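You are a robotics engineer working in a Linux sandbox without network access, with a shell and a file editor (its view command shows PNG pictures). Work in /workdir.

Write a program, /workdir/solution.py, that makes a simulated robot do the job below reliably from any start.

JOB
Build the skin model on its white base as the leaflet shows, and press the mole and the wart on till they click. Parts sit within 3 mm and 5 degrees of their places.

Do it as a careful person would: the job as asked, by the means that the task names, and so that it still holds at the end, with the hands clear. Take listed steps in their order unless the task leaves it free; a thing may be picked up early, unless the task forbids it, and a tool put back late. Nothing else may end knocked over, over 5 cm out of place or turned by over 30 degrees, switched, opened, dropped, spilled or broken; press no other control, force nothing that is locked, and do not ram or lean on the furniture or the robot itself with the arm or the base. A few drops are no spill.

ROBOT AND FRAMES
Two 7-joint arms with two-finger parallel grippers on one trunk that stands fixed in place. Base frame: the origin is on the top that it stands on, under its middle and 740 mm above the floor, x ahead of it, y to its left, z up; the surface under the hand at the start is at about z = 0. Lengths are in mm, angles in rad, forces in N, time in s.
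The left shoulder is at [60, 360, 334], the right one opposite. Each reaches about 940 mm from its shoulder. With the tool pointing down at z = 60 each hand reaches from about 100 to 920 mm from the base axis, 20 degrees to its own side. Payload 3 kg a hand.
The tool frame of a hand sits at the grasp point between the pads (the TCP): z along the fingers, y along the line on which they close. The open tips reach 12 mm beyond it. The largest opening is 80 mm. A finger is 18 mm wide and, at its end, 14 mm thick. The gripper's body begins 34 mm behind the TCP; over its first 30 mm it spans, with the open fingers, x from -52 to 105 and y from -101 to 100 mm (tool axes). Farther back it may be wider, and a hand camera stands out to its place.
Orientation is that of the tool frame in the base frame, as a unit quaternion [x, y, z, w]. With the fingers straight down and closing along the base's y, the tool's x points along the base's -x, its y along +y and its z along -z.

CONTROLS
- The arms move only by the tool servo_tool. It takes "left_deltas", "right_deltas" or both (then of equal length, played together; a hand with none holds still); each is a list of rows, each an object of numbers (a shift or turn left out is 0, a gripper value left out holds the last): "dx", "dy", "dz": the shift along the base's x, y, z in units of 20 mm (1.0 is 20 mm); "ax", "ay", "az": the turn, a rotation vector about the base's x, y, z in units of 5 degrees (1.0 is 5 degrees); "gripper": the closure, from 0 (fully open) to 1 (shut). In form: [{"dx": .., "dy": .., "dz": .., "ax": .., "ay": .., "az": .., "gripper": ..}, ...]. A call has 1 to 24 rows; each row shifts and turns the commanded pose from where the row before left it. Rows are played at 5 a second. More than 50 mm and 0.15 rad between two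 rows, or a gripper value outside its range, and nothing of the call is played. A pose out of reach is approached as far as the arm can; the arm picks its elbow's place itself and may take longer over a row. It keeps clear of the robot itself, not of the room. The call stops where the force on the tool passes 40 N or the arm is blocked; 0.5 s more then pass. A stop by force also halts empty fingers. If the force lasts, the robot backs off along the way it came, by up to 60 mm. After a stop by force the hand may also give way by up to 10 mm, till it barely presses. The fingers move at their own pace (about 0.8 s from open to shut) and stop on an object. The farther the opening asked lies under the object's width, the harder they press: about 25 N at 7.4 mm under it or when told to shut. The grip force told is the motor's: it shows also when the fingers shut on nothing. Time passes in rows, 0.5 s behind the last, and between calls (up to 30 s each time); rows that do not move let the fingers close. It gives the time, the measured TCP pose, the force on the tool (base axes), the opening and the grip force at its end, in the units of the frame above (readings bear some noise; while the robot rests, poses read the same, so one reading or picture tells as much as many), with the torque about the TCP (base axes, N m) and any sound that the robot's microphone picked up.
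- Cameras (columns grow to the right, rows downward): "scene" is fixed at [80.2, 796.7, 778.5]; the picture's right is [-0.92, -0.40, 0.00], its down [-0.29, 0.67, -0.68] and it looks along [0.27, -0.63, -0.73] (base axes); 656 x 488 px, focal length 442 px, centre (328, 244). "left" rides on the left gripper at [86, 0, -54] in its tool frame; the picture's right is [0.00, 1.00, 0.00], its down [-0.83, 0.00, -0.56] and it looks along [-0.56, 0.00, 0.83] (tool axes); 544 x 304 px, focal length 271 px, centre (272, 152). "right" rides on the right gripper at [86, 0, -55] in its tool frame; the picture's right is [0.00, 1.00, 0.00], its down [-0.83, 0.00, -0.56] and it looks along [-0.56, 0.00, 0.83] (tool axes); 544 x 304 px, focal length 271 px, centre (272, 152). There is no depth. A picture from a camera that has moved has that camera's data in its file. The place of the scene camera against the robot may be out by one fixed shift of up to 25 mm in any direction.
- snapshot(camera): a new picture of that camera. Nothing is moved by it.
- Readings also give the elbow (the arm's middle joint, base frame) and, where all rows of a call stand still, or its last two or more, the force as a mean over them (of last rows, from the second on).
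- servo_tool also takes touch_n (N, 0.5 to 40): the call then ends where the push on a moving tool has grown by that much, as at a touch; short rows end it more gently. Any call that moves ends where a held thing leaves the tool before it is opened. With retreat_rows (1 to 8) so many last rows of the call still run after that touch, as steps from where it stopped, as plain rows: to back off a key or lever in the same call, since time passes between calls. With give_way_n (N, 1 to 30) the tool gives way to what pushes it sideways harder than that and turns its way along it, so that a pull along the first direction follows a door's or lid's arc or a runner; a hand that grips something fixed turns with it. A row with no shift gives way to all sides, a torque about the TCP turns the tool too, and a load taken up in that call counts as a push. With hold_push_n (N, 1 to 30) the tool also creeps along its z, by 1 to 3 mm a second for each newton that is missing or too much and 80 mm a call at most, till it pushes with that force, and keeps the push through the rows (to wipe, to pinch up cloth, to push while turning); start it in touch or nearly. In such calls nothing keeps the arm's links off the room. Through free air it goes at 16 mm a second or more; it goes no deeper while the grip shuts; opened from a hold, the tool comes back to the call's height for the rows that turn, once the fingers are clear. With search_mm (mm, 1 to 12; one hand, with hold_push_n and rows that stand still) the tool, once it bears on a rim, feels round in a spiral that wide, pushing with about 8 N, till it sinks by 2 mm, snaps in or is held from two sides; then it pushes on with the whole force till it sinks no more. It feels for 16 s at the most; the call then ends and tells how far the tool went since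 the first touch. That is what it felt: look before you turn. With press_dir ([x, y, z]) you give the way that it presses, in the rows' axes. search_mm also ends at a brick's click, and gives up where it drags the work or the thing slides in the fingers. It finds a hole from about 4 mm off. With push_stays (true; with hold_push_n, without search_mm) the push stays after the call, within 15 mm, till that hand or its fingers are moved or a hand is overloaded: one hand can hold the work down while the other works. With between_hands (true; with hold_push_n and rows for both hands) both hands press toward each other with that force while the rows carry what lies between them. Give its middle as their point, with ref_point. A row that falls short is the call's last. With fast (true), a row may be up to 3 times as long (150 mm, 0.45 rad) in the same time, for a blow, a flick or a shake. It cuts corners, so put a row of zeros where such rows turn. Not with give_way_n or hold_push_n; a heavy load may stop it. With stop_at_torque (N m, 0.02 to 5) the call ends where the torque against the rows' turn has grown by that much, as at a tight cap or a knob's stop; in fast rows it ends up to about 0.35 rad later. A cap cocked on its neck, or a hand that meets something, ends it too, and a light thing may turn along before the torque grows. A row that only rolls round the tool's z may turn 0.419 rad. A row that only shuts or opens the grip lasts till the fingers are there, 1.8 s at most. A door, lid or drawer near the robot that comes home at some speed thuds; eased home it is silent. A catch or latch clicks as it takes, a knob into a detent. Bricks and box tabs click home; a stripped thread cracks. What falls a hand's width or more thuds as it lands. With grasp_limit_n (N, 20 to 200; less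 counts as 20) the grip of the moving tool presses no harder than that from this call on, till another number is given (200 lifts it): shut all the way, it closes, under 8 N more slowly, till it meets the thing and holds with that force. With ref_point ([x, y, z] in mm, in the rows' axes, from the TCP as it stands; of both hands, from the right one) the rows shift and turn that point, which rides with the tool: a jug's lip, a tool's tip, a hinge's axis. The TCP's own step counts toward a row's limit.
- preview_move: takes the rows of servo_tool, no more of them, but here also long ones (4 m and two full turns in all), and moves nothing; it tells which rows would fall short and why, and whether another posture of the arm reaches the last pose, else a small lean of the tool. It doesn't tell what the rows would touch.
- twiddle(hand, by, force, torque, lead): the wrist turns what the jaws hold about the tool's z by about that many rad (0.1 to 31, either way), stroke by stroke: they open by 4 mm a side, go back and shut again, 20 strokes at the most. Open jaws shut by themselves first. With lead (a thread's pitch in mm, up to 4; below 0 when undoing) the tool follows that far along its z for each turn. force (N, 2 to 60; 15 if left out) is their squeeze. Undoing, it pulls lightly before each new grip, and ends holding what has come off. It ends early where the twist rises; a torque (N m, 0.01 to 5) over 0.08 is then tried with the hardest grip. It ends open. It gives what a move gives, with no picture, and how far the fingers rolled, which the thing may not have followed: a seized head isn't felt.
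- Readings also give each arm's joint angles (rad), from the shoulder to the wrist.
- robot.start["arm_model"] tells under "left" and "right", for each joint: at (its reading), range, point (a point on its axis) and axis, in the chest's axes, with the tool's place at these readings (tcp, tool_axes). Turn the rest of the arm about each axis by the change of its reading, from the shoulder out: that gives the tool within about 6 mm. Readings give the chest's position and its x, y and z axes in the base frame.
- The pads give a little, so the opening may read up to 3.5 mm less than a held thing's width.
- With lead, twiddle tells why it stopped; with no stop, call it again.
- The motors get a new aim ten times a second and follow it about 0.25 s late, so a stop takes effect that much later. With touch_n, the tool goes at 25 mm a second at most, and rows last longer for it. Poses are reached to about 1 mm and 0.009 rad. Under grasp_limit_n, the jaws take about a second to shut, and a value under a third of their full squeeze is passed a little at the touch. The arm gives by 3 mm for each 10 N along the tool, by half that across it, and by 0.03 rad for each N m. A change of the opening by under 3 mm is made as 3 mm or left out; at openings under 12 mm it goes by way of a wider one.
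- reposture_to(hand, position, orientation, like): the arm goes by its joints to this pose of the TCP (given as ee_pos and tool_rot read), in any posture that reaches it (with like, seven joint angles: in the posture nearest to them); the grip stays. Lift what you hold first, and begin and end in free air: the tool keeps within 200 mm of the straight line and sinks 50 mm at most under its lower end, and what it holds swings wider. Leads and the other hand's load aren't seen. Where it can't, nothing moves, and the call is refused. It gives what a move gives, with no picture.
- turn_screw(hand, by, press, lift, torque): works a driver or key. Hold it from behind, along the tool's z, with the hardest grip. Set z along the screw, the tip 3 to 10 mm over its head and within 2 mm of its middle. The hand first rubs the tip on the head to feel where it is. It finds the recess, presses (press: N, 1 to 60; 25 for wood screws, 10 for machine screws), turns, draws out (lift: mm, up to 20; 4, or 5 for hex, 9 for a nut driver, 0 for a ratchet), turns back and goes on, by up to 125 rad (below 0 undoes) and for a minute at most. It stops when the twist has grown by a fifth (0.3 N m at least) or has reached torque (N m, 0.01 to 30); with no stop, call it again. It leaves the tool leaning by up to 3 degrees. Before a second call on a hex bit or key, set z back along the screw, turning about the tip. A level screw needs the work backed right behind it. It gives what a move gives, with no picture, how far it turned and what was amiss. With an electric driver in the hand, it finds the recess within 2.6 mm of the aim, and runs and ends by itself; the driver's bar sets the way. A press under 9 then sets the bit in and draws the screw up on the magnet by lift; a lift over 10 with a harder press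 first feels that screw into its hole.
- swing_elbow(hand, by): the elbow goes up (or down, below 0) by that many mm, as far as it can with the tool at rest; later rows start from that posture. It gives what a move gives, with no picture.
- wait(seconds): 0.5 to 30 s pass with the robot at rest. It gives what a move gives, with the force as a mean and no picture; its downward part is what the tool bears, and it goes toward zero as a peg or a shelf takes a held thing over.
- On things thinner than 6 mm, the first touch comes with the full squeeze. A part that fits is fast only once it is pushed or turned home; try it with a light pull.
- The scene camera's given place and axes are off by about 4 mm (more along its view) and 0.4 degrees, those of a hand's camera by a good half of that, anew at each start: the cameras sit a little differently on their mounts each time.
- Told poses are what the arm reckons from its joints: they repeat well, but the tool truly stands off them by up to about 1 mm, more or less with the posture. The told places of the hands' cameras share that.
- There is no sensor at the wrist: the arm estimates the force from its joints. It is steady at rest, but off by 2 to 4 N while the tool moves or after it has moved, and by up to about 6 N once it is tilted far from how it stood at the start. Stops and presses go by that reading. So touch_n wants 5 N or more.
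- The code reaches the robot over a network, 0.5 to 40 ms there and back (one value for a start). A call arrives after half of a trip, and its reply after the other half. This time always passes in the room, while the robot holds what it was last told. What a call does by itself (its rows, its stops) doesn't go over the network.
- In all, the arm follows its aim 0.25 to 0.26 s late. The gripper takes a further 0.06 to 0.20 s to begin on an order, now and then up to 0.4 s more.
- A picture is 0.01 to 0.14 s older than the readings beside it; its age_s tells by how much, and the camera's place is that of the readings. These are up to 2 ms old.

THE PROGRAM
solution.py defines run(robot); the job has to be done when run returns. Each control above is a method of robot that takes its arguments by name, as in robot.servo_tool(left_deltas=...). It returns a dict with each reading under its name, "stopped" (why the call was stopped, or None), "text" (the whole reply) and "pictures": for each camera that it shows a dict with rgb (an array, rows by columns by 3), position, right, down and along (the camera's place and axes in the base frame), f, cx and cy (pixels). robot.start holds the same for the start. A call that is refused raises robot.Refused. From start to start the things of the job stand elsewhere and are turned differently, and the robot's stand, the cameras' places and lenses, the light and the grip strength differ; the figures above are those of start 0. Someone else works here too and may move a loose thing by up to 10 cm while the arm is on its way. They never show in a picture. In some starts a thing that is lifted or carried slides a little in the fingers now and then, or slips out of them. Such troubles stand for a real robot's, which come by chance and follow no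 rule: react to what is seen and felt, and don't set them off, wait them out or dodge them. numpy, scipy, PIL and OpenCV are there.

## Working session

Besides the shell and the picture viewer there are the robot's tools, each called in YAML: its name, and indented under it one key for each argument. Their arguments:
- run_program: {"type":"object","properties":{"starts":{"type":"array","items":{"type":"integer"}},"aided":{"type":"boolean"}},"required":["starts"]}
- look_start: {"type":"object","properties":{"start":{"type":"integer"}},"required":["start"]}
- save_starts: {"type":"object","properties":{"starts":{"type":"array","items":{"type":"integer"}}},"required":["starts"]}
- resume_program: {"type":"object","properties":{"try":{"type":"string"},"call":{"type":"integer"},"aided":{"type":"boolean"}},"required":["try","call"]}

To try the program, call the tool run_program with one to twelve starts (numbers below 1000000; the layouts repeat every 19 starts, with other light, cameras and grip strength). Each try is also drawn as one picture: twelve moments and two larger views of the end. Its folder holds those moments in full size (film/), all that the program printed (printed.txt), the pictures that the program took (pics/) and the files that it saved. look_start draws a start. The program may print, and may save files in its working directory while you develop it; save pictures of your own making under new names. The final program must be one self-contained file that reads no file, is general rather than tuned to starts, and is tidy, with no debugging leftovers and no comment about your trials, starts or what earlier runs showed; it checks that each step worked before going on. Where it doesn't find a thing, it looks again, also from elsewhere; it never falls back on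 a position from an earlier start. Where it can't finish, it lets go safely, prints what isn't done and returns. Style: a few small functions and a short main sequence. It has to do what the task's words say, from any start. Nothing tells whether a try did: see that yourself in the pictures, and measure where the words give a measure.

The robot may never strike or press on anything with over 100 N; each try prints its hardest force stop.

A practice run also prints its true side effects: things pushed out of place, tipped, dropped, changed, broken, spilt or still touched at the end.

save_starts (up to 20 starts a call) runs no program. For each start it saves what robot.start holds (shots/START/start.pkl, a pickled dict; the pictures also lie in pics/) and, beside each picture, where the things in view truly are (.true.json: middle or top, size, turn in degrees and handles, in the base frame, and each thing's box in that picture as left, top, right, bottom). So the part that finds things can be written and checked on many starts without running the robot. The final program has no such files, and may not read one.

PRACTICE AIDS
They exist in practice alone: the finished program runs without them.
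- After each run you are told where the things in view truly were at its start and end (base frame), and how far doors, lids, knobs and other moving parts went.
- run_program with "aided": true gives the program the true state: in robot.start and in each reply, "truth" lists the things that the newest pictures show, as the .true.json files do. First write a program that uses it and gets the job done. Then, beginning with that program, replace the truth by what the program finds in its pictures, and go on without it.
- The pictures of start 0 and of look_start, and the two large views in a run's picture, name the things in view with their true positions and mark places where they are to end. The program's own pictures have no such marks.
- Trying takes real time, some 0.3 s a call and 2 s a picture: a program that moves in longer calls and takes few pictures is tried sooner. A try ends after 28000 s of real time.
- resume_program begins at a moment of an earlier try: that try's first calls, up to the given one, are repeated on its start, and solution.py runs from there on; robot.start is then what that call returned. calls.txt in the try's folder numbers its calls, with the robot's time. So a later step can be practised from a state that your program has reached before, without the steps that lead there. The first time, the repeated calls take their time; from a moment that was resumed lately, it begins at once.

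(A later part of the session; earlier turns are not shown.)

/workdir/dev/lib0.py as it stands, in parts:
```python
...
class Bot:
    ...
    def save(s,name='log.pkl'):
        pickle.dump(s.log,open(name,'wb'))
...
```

View /workdir/v/p0.png

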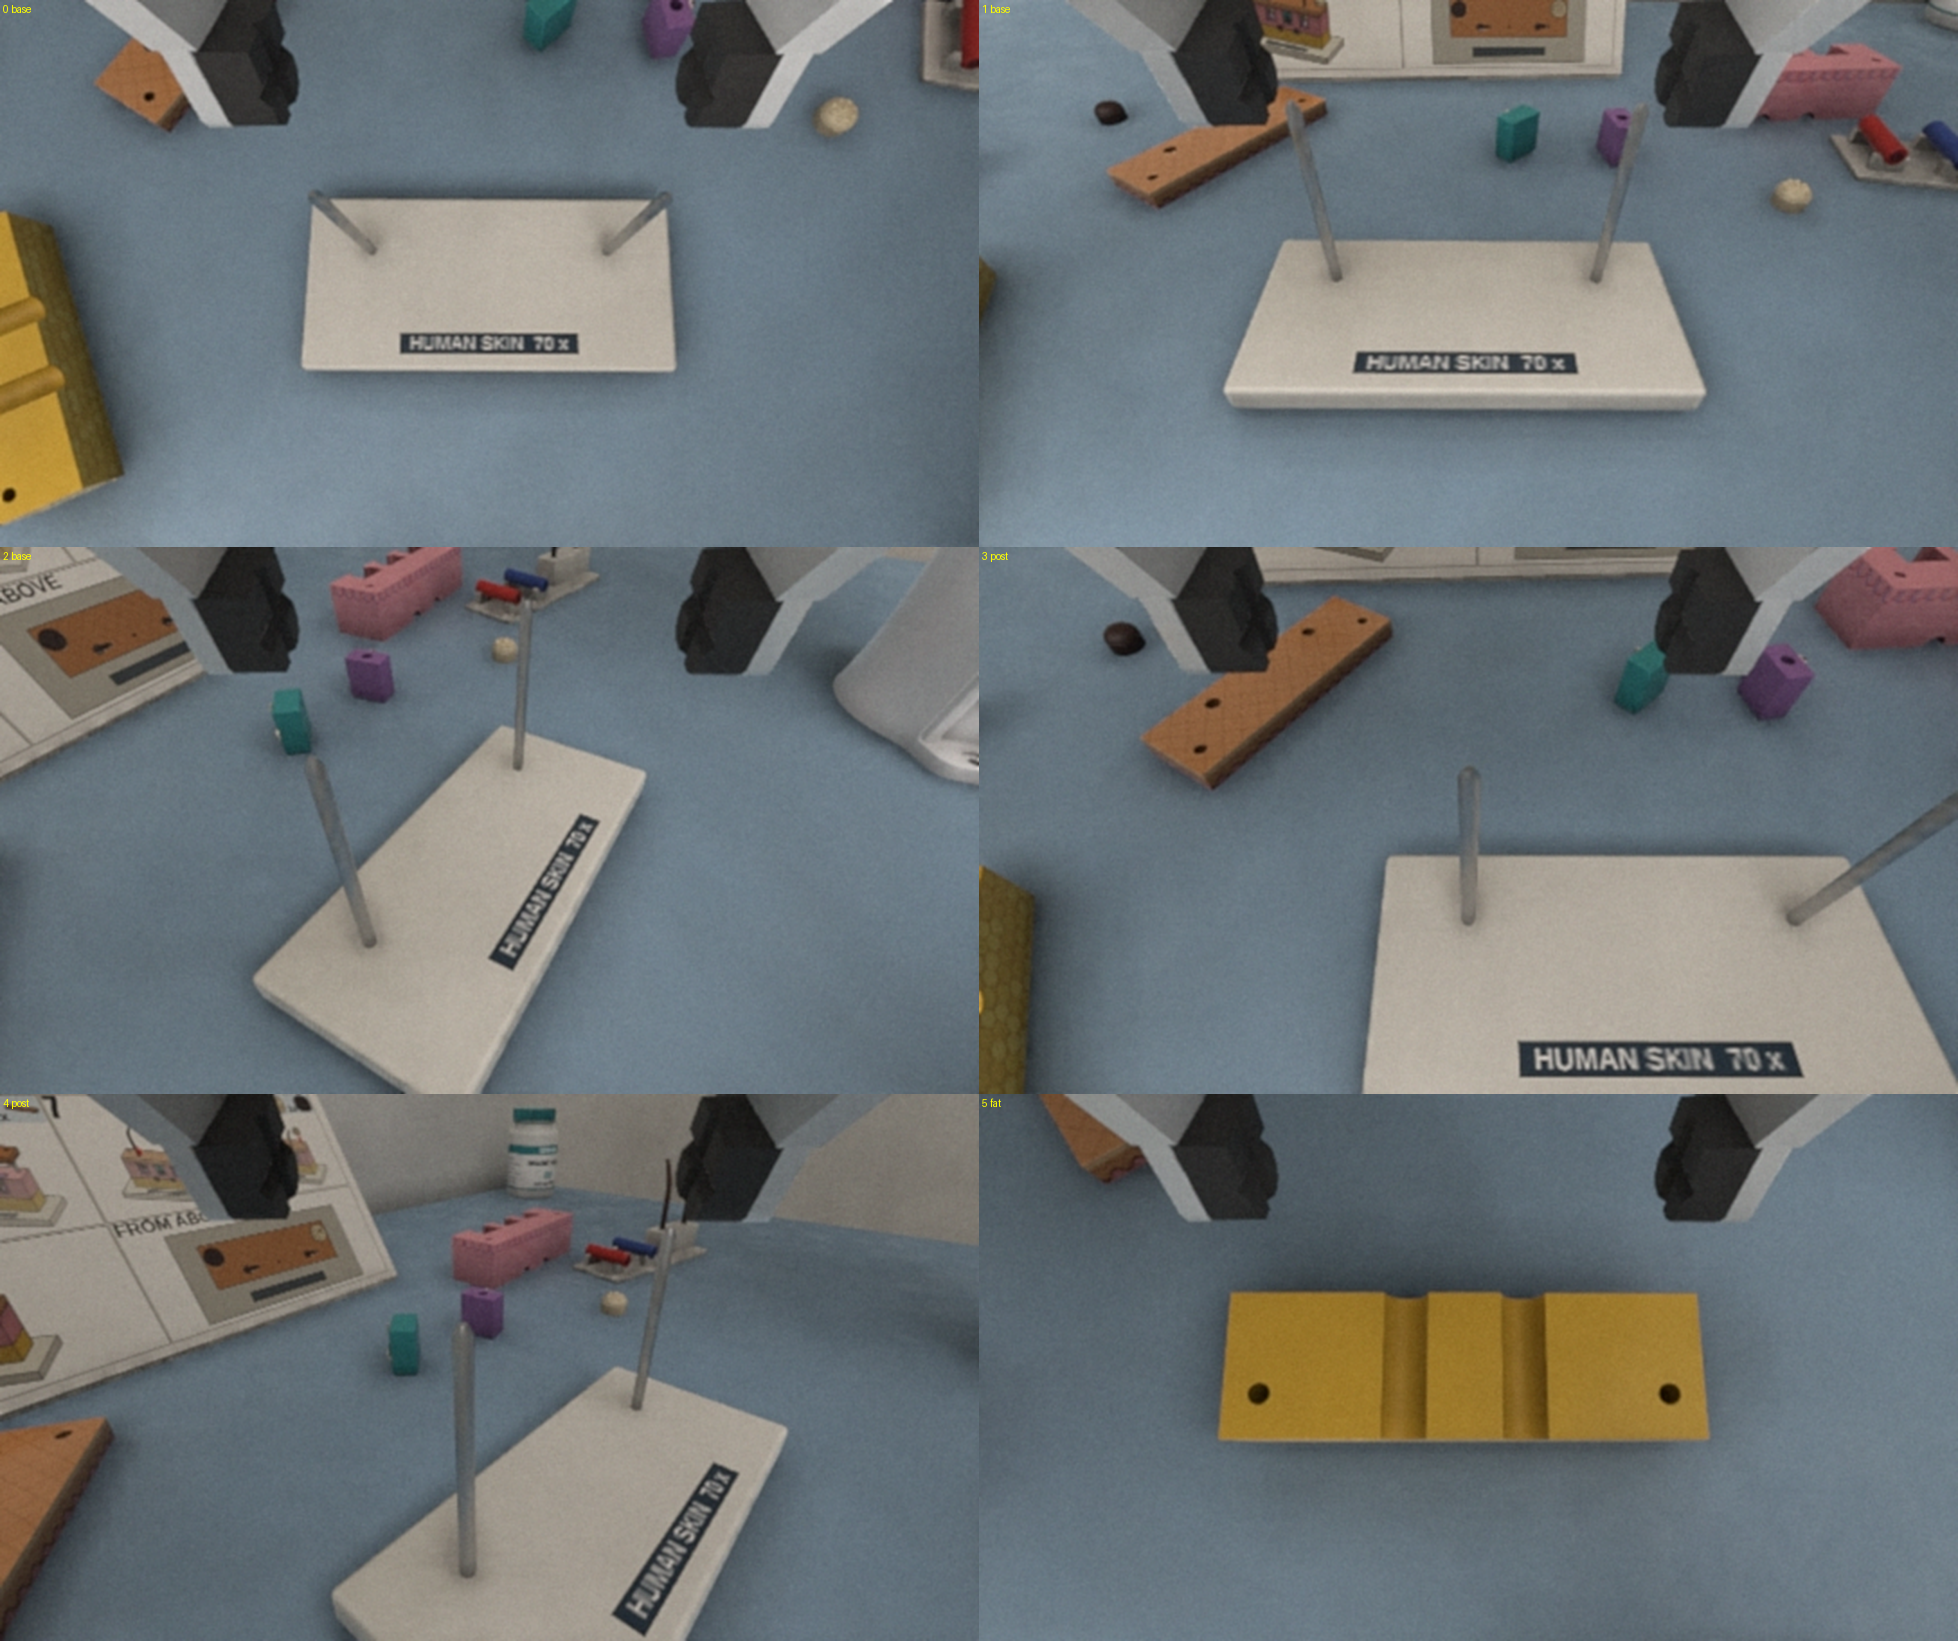

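View /workdir/v/p1.png

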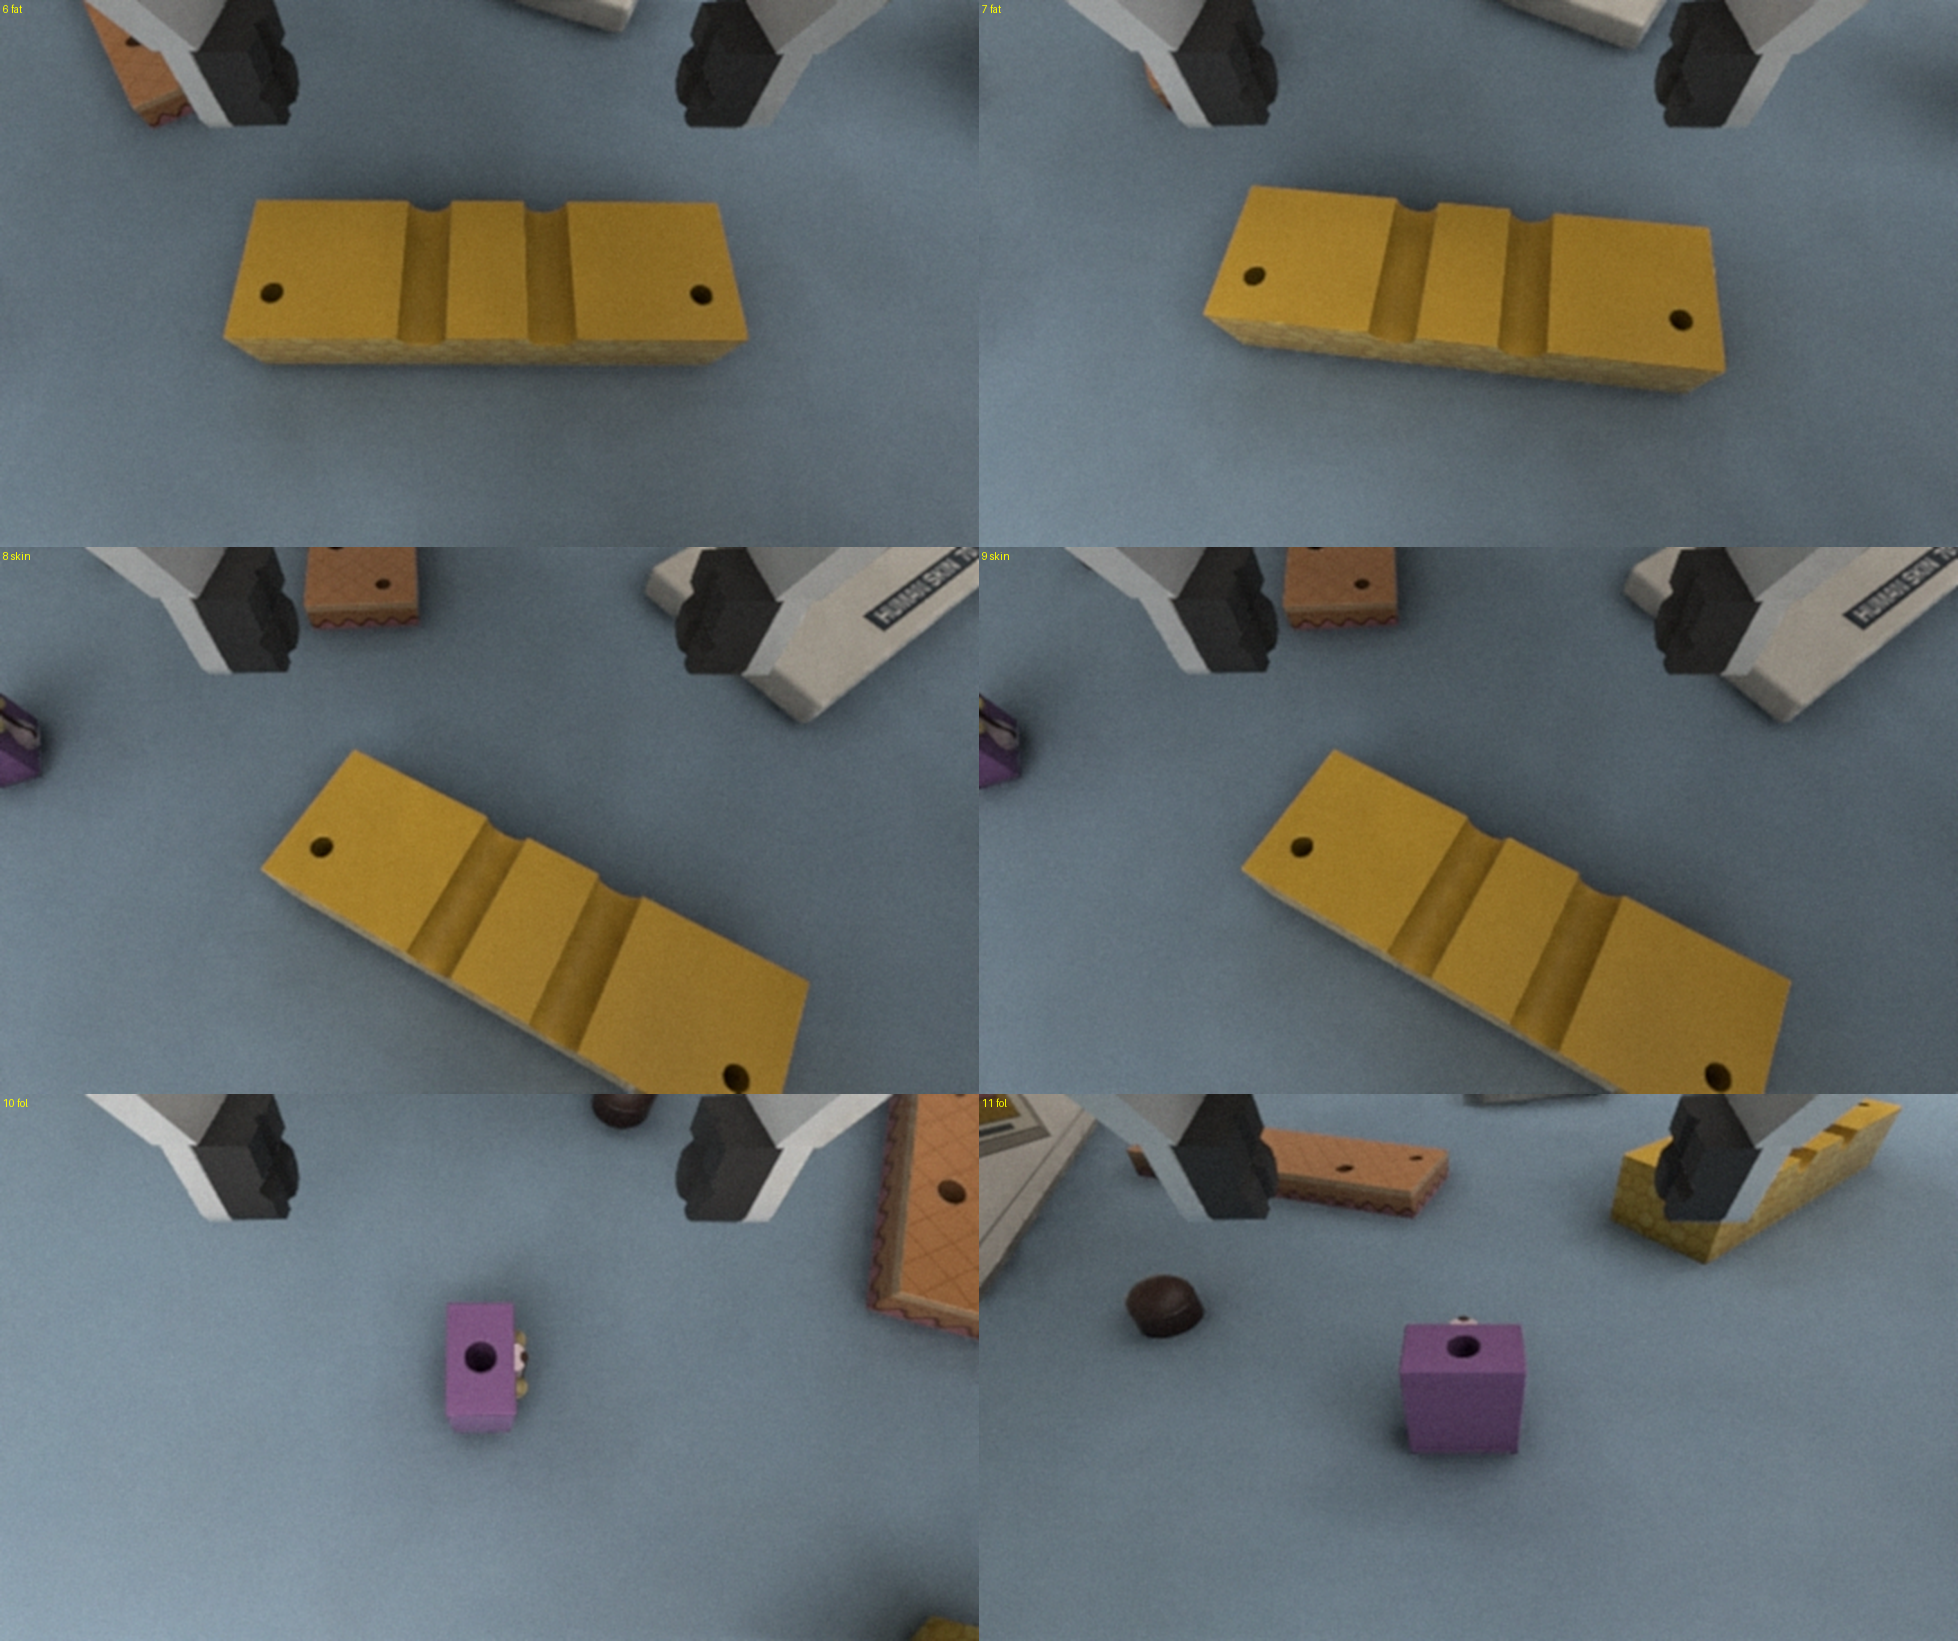

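View /workdir/v/p2.png

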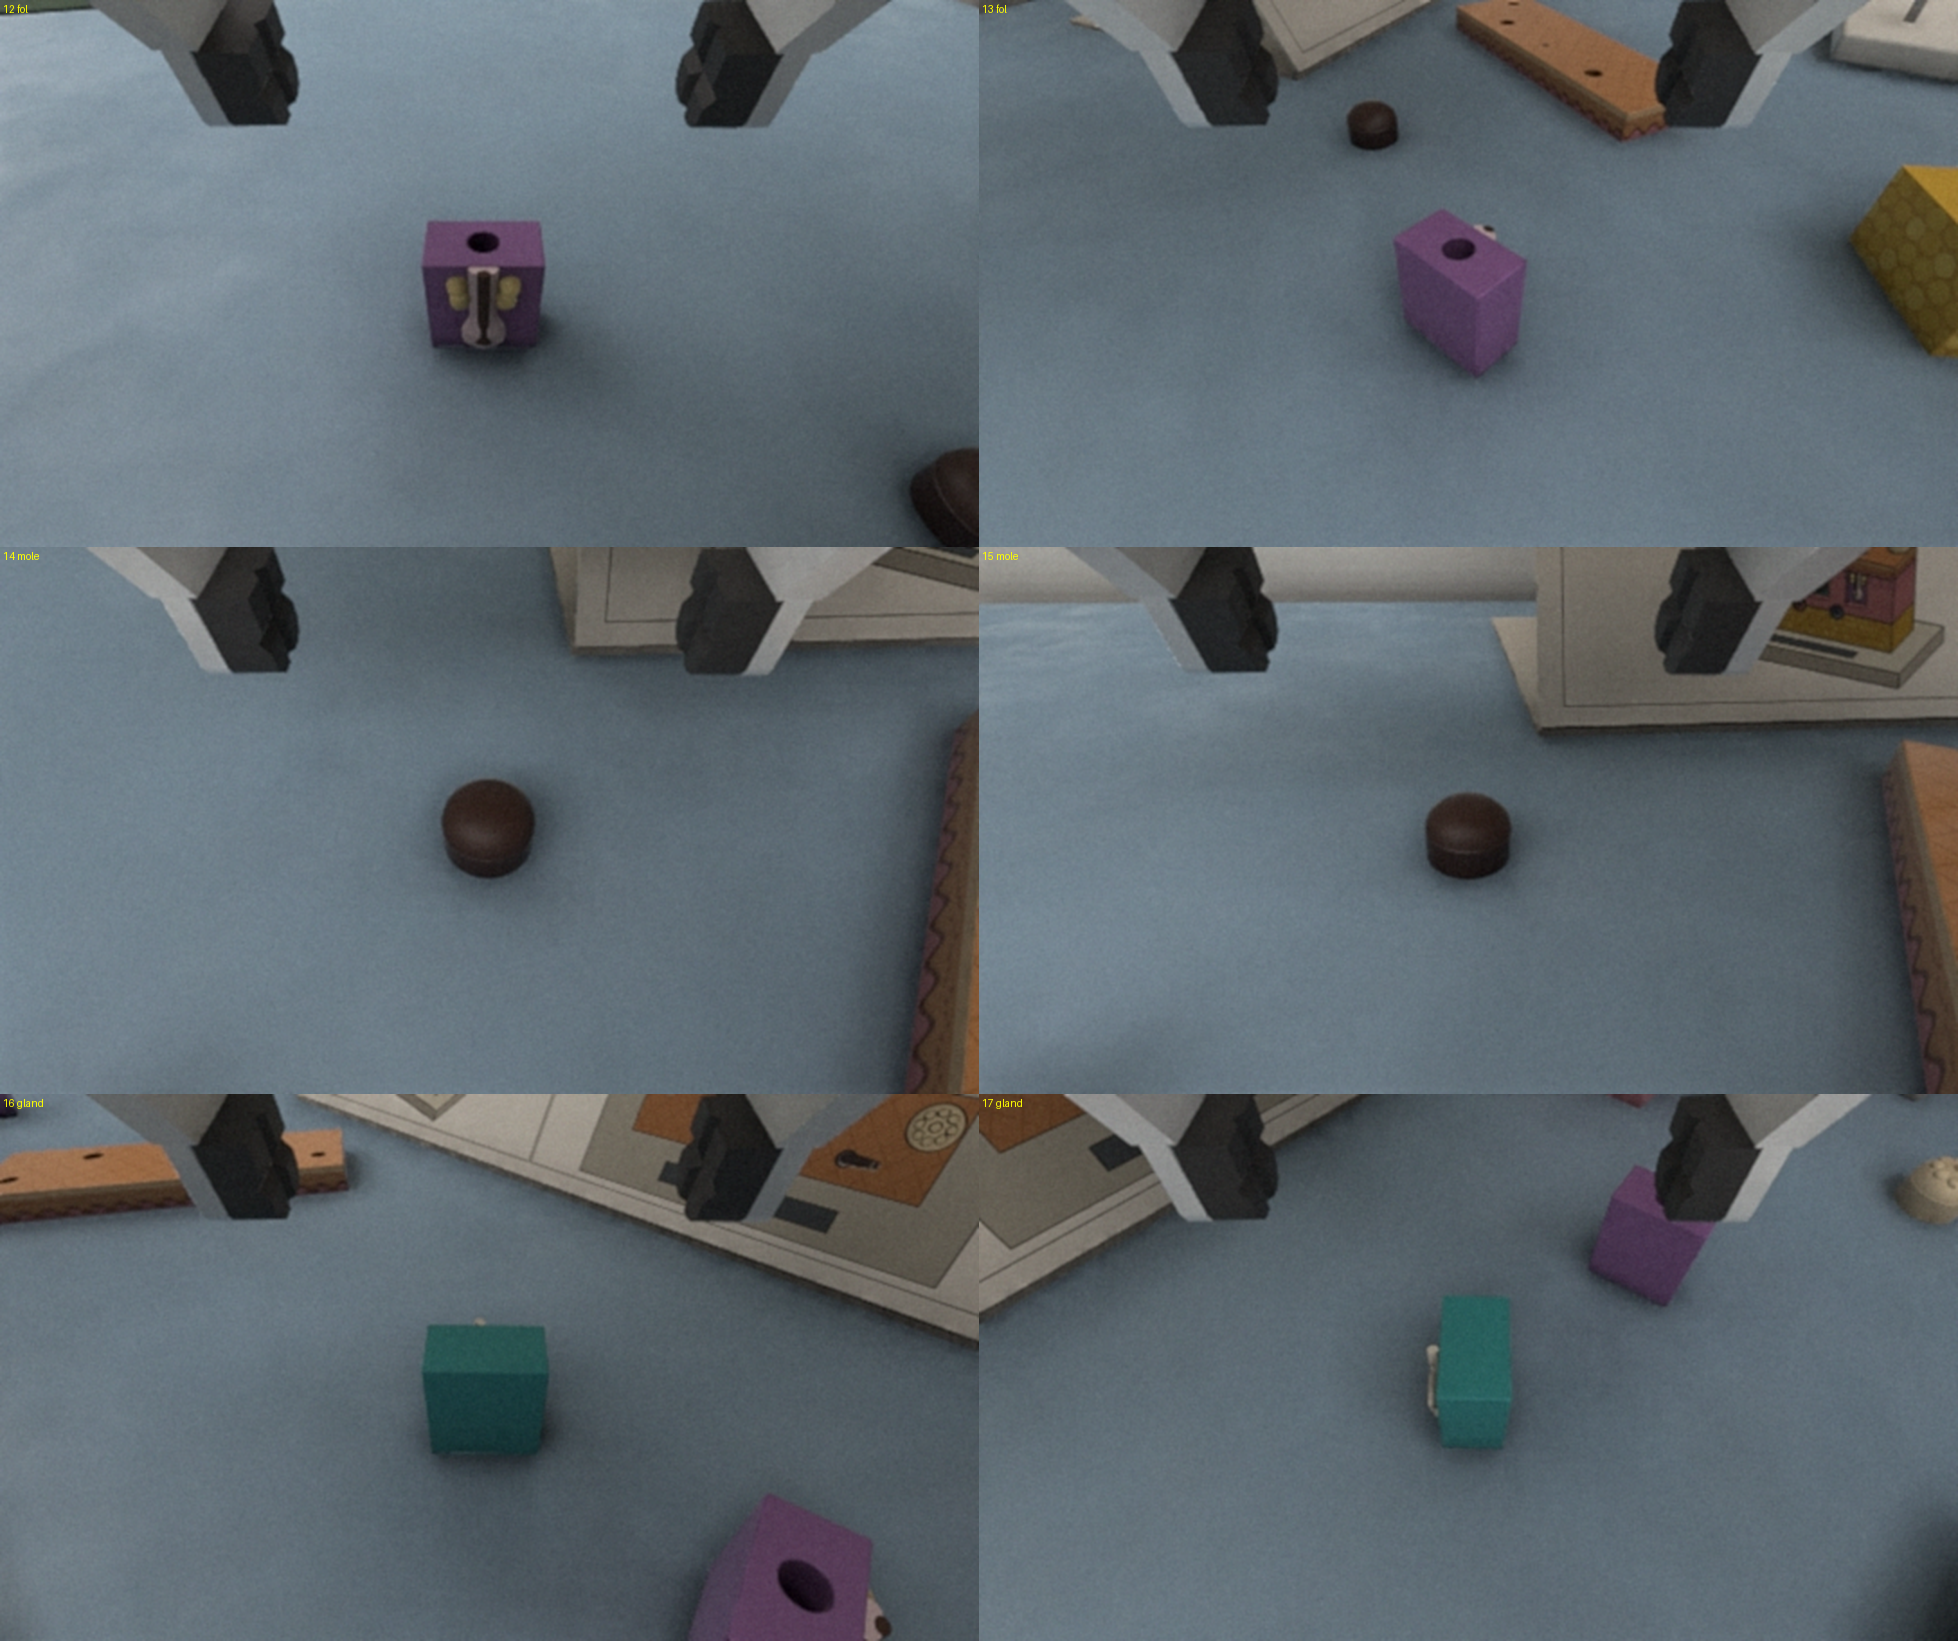

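View /workdir/v/p3.png

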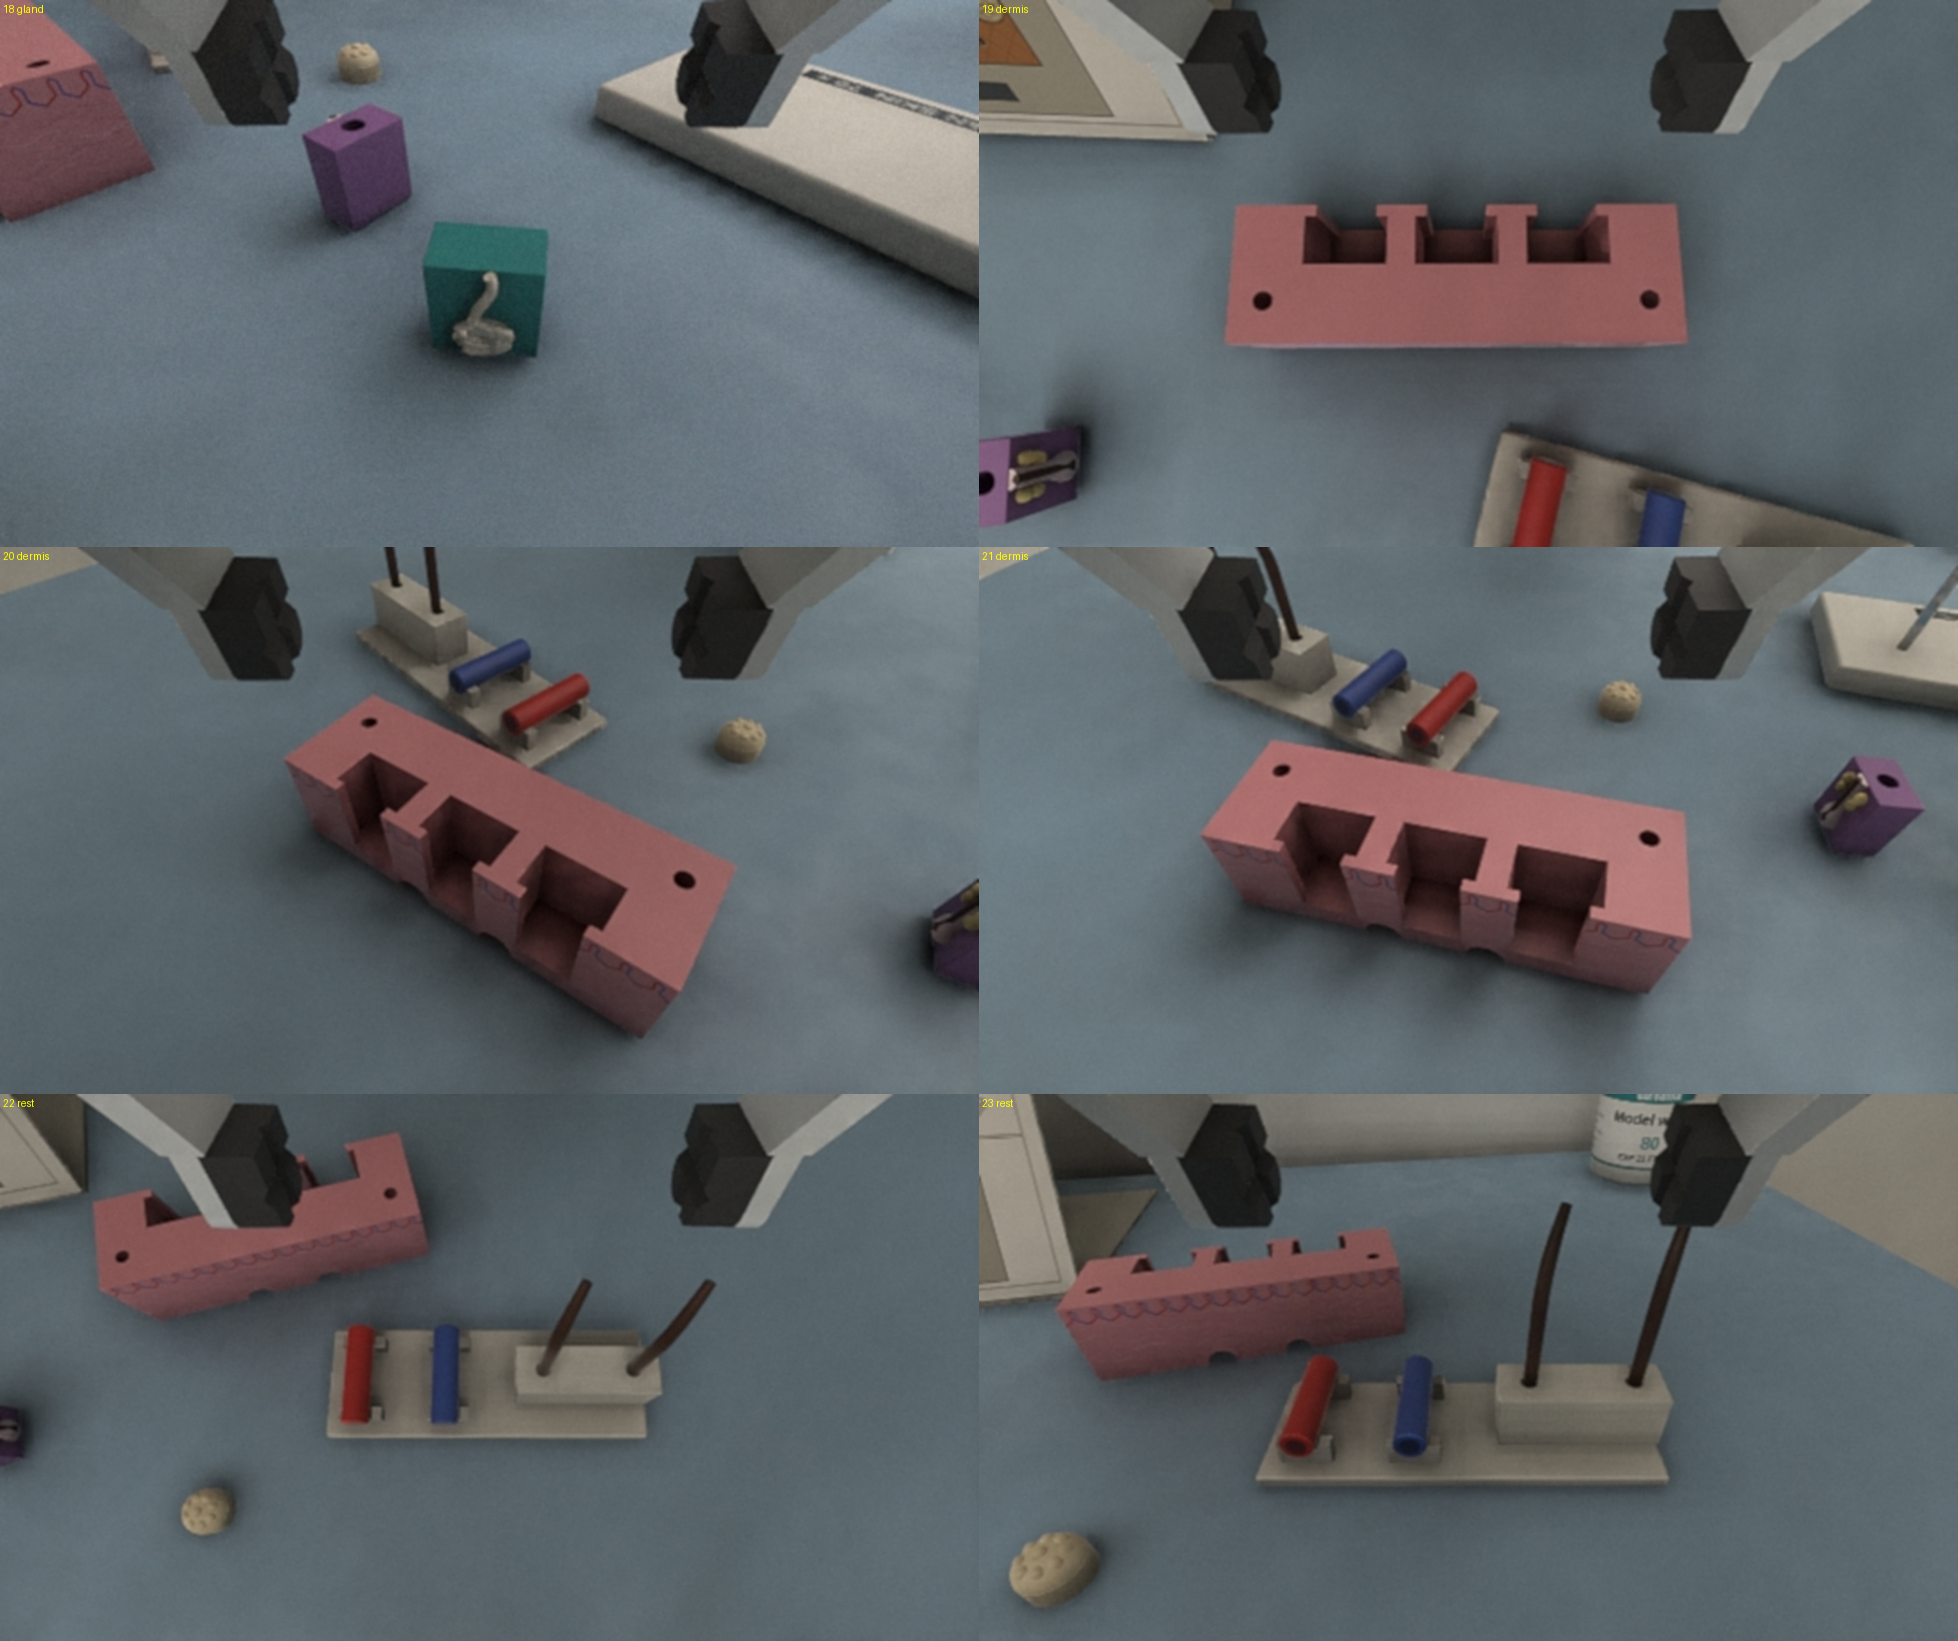

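View /workdir/v/p4.png

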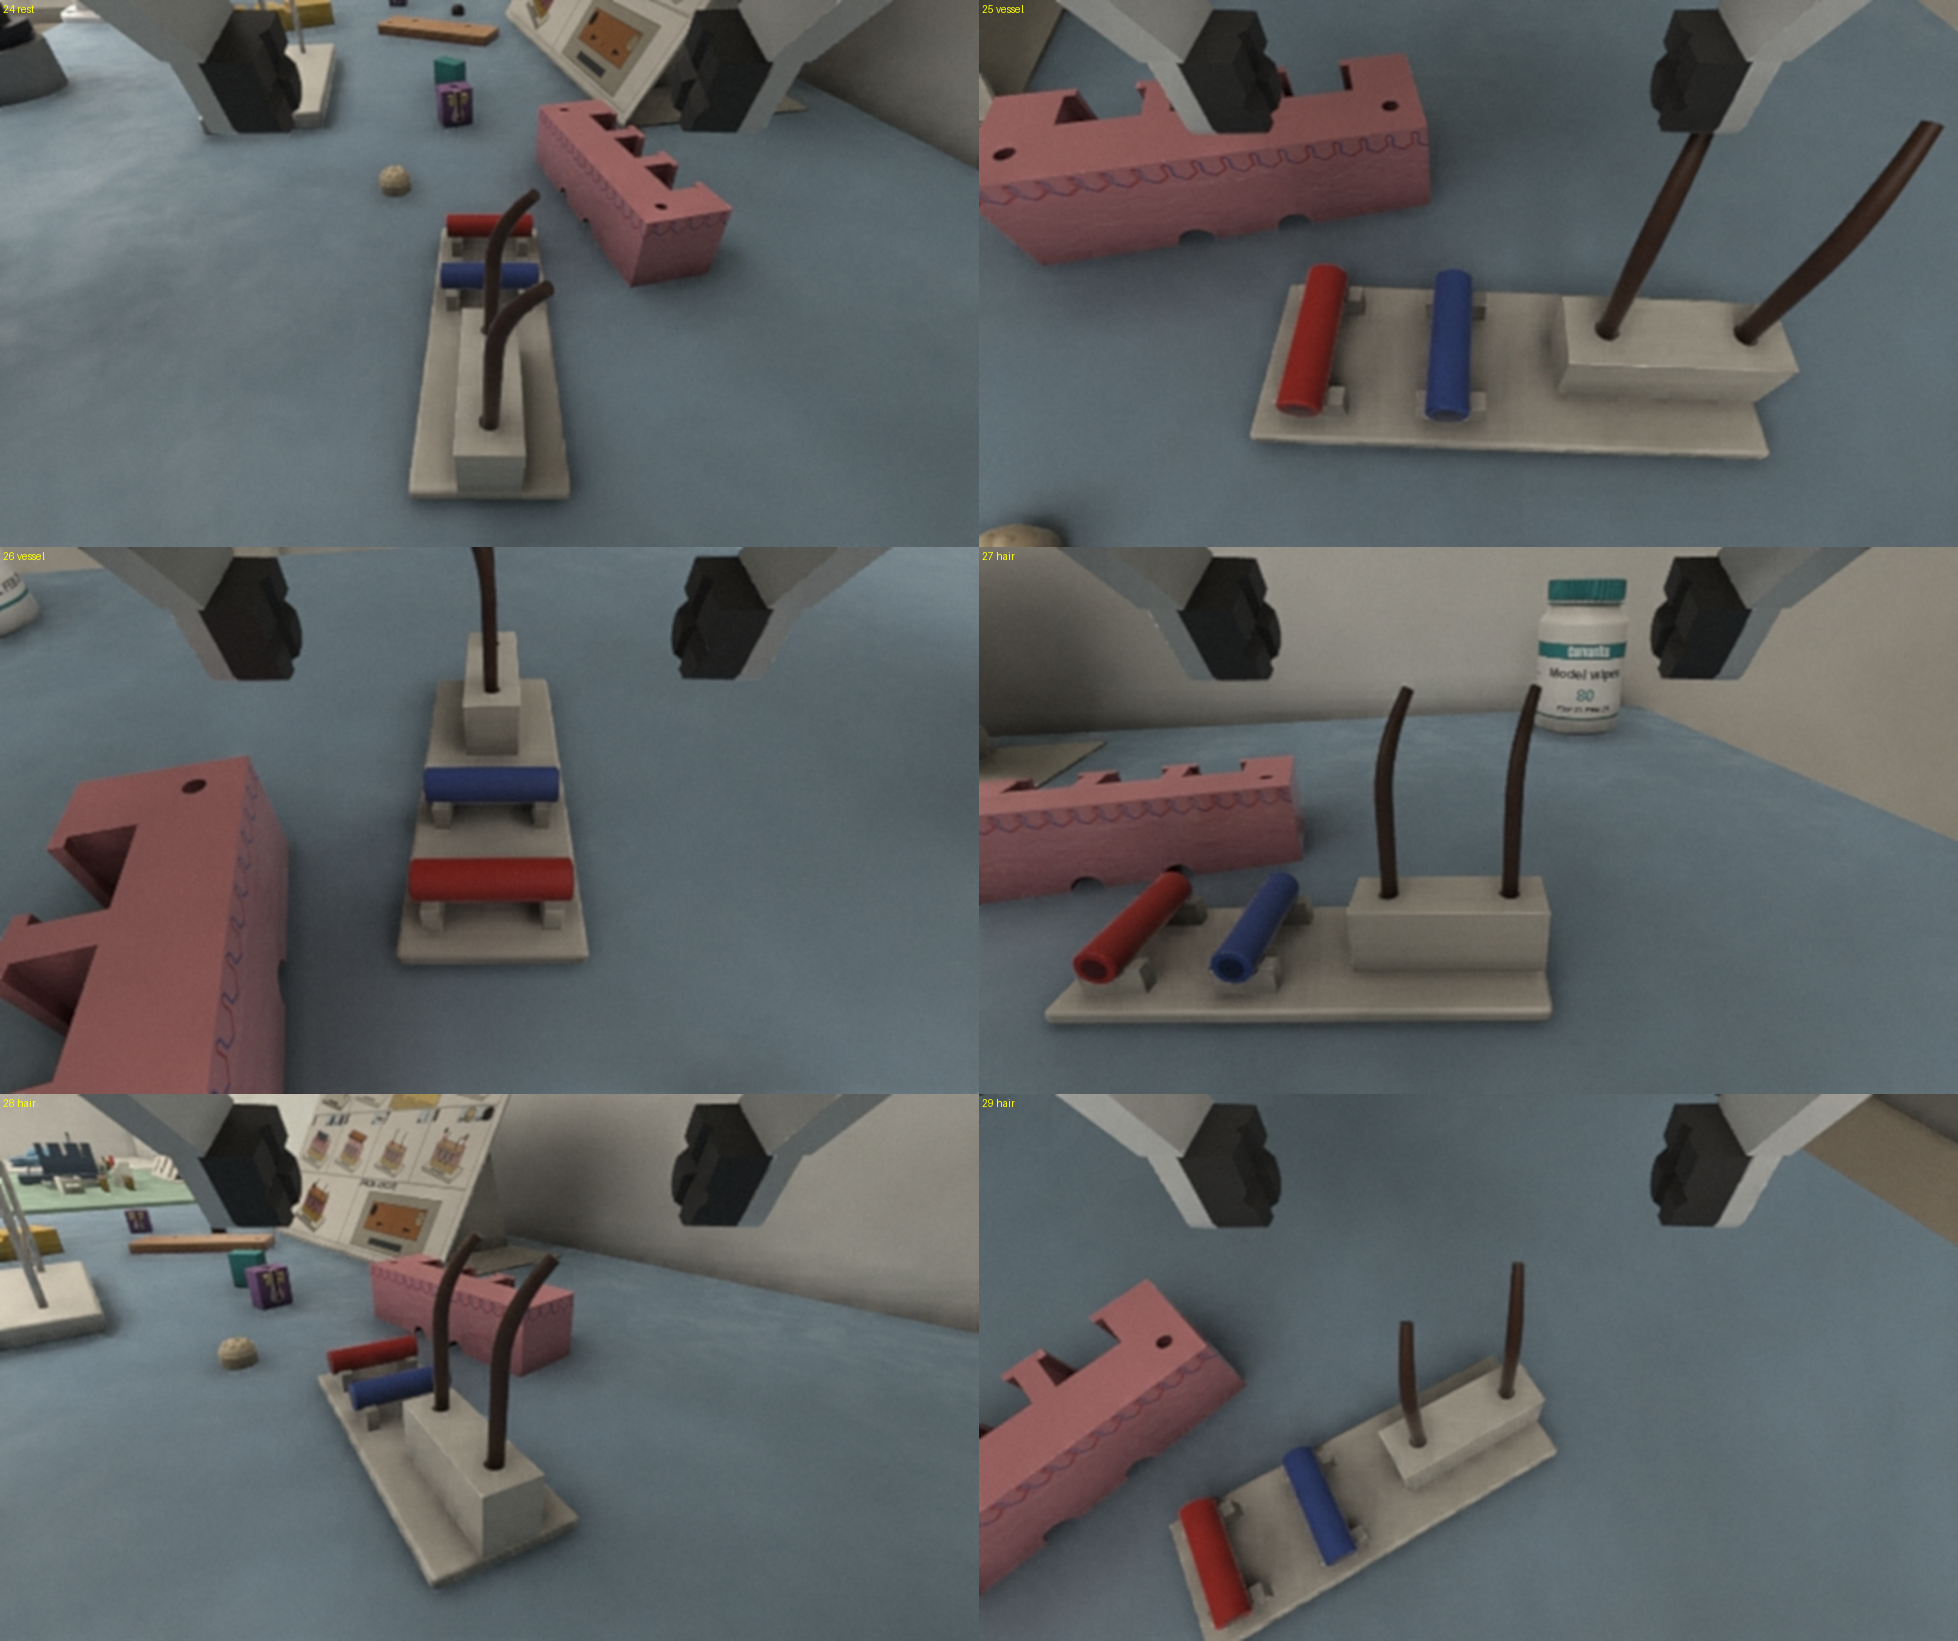

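```bash
cd /workdir; cat > dev/rect.py <<'EOF'
import numpy as np,cv2,pickle
def proj(pic,P):
    d=np.asarray(P,float)-pic['position']; z=d@pic['along']
    return np.stack([pic['cx']+pic['f']*(d@pic['right'])/z, pic['cy']+pic['f']*(d@pic['down'])/z],-1)
def rect(pic,o,u,v,hu,hv,s=6,grid=10):
    a=np.arange(-hu,hu,1/s); b=np.arange(hv,-hv,-1/s)
    P=np.array(o,float)+a[None,:,None]*np.array(u)+b[:,None,None]*np.array(v)
    q=(proj(pic,P)-0.5).astype(np.float32)
    im=cv2.remap(pic['rgb'],q[...,0],q[...,1],cv2.INTER_CUBIC)
    im=np.clip(im*1.4,0,255).astype(np.uint8)
    if grid:
        for x in range(-(int(hu)//grid)*grid,int(hu)+1,grid):
            for y in range(-(int(hv)//grid)*grid,int(hv)+1,grid):
                cv2.drawMarker(im,(int((x+hu)*s),int((hv-y)*s)),(0,255,0) if x and y else (255,255,0),cv2.MARKER_CROSS,7)
    return im
def ax(yaw):
    c,s=np.cos(np.radians(yaw)),np.sin(np.radians(yaw)); return np.array([c,s,0]),np.array([-s,c,0])
EOF
python3 -c "
import sys; sys.path.insert(0,'dev')
from rect import *
from PIL import Image
L=pickle.load(open('runs/004_start5/log.pkl','rb'))
ims=[rect(L[5]['pic'],[230,211,30],*ax(24),90,32,10),rect(L[19]['pic'],[528,-319,44],*ax(95),90,32,10),rect(L[0]['pic'],[276,-50,16],*ax(-90),112.5,56,8)]
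Image.fromarray(np.vstack(ims)).save('v/r.png')
hs=[]
for s,box in [(4,(240,0,560,170)),(13,(360,0,656,170)),(6,(310,0,656,220)),(7,(310,0,500,150))]:
    im=Image.open(f'shots/{s}/pics/000_scene.png').crop(box); hs.append(im.resize((im.width*500//im.height,500),Image.LANCZOS))
W=Image.new('RGB',(1900,1000))
for i,h in enumerate(hs): W.paste(h,((i%2)*950,(i//2)*500))
W.save('v/hands.png')
"
```

```text
(no output)
```

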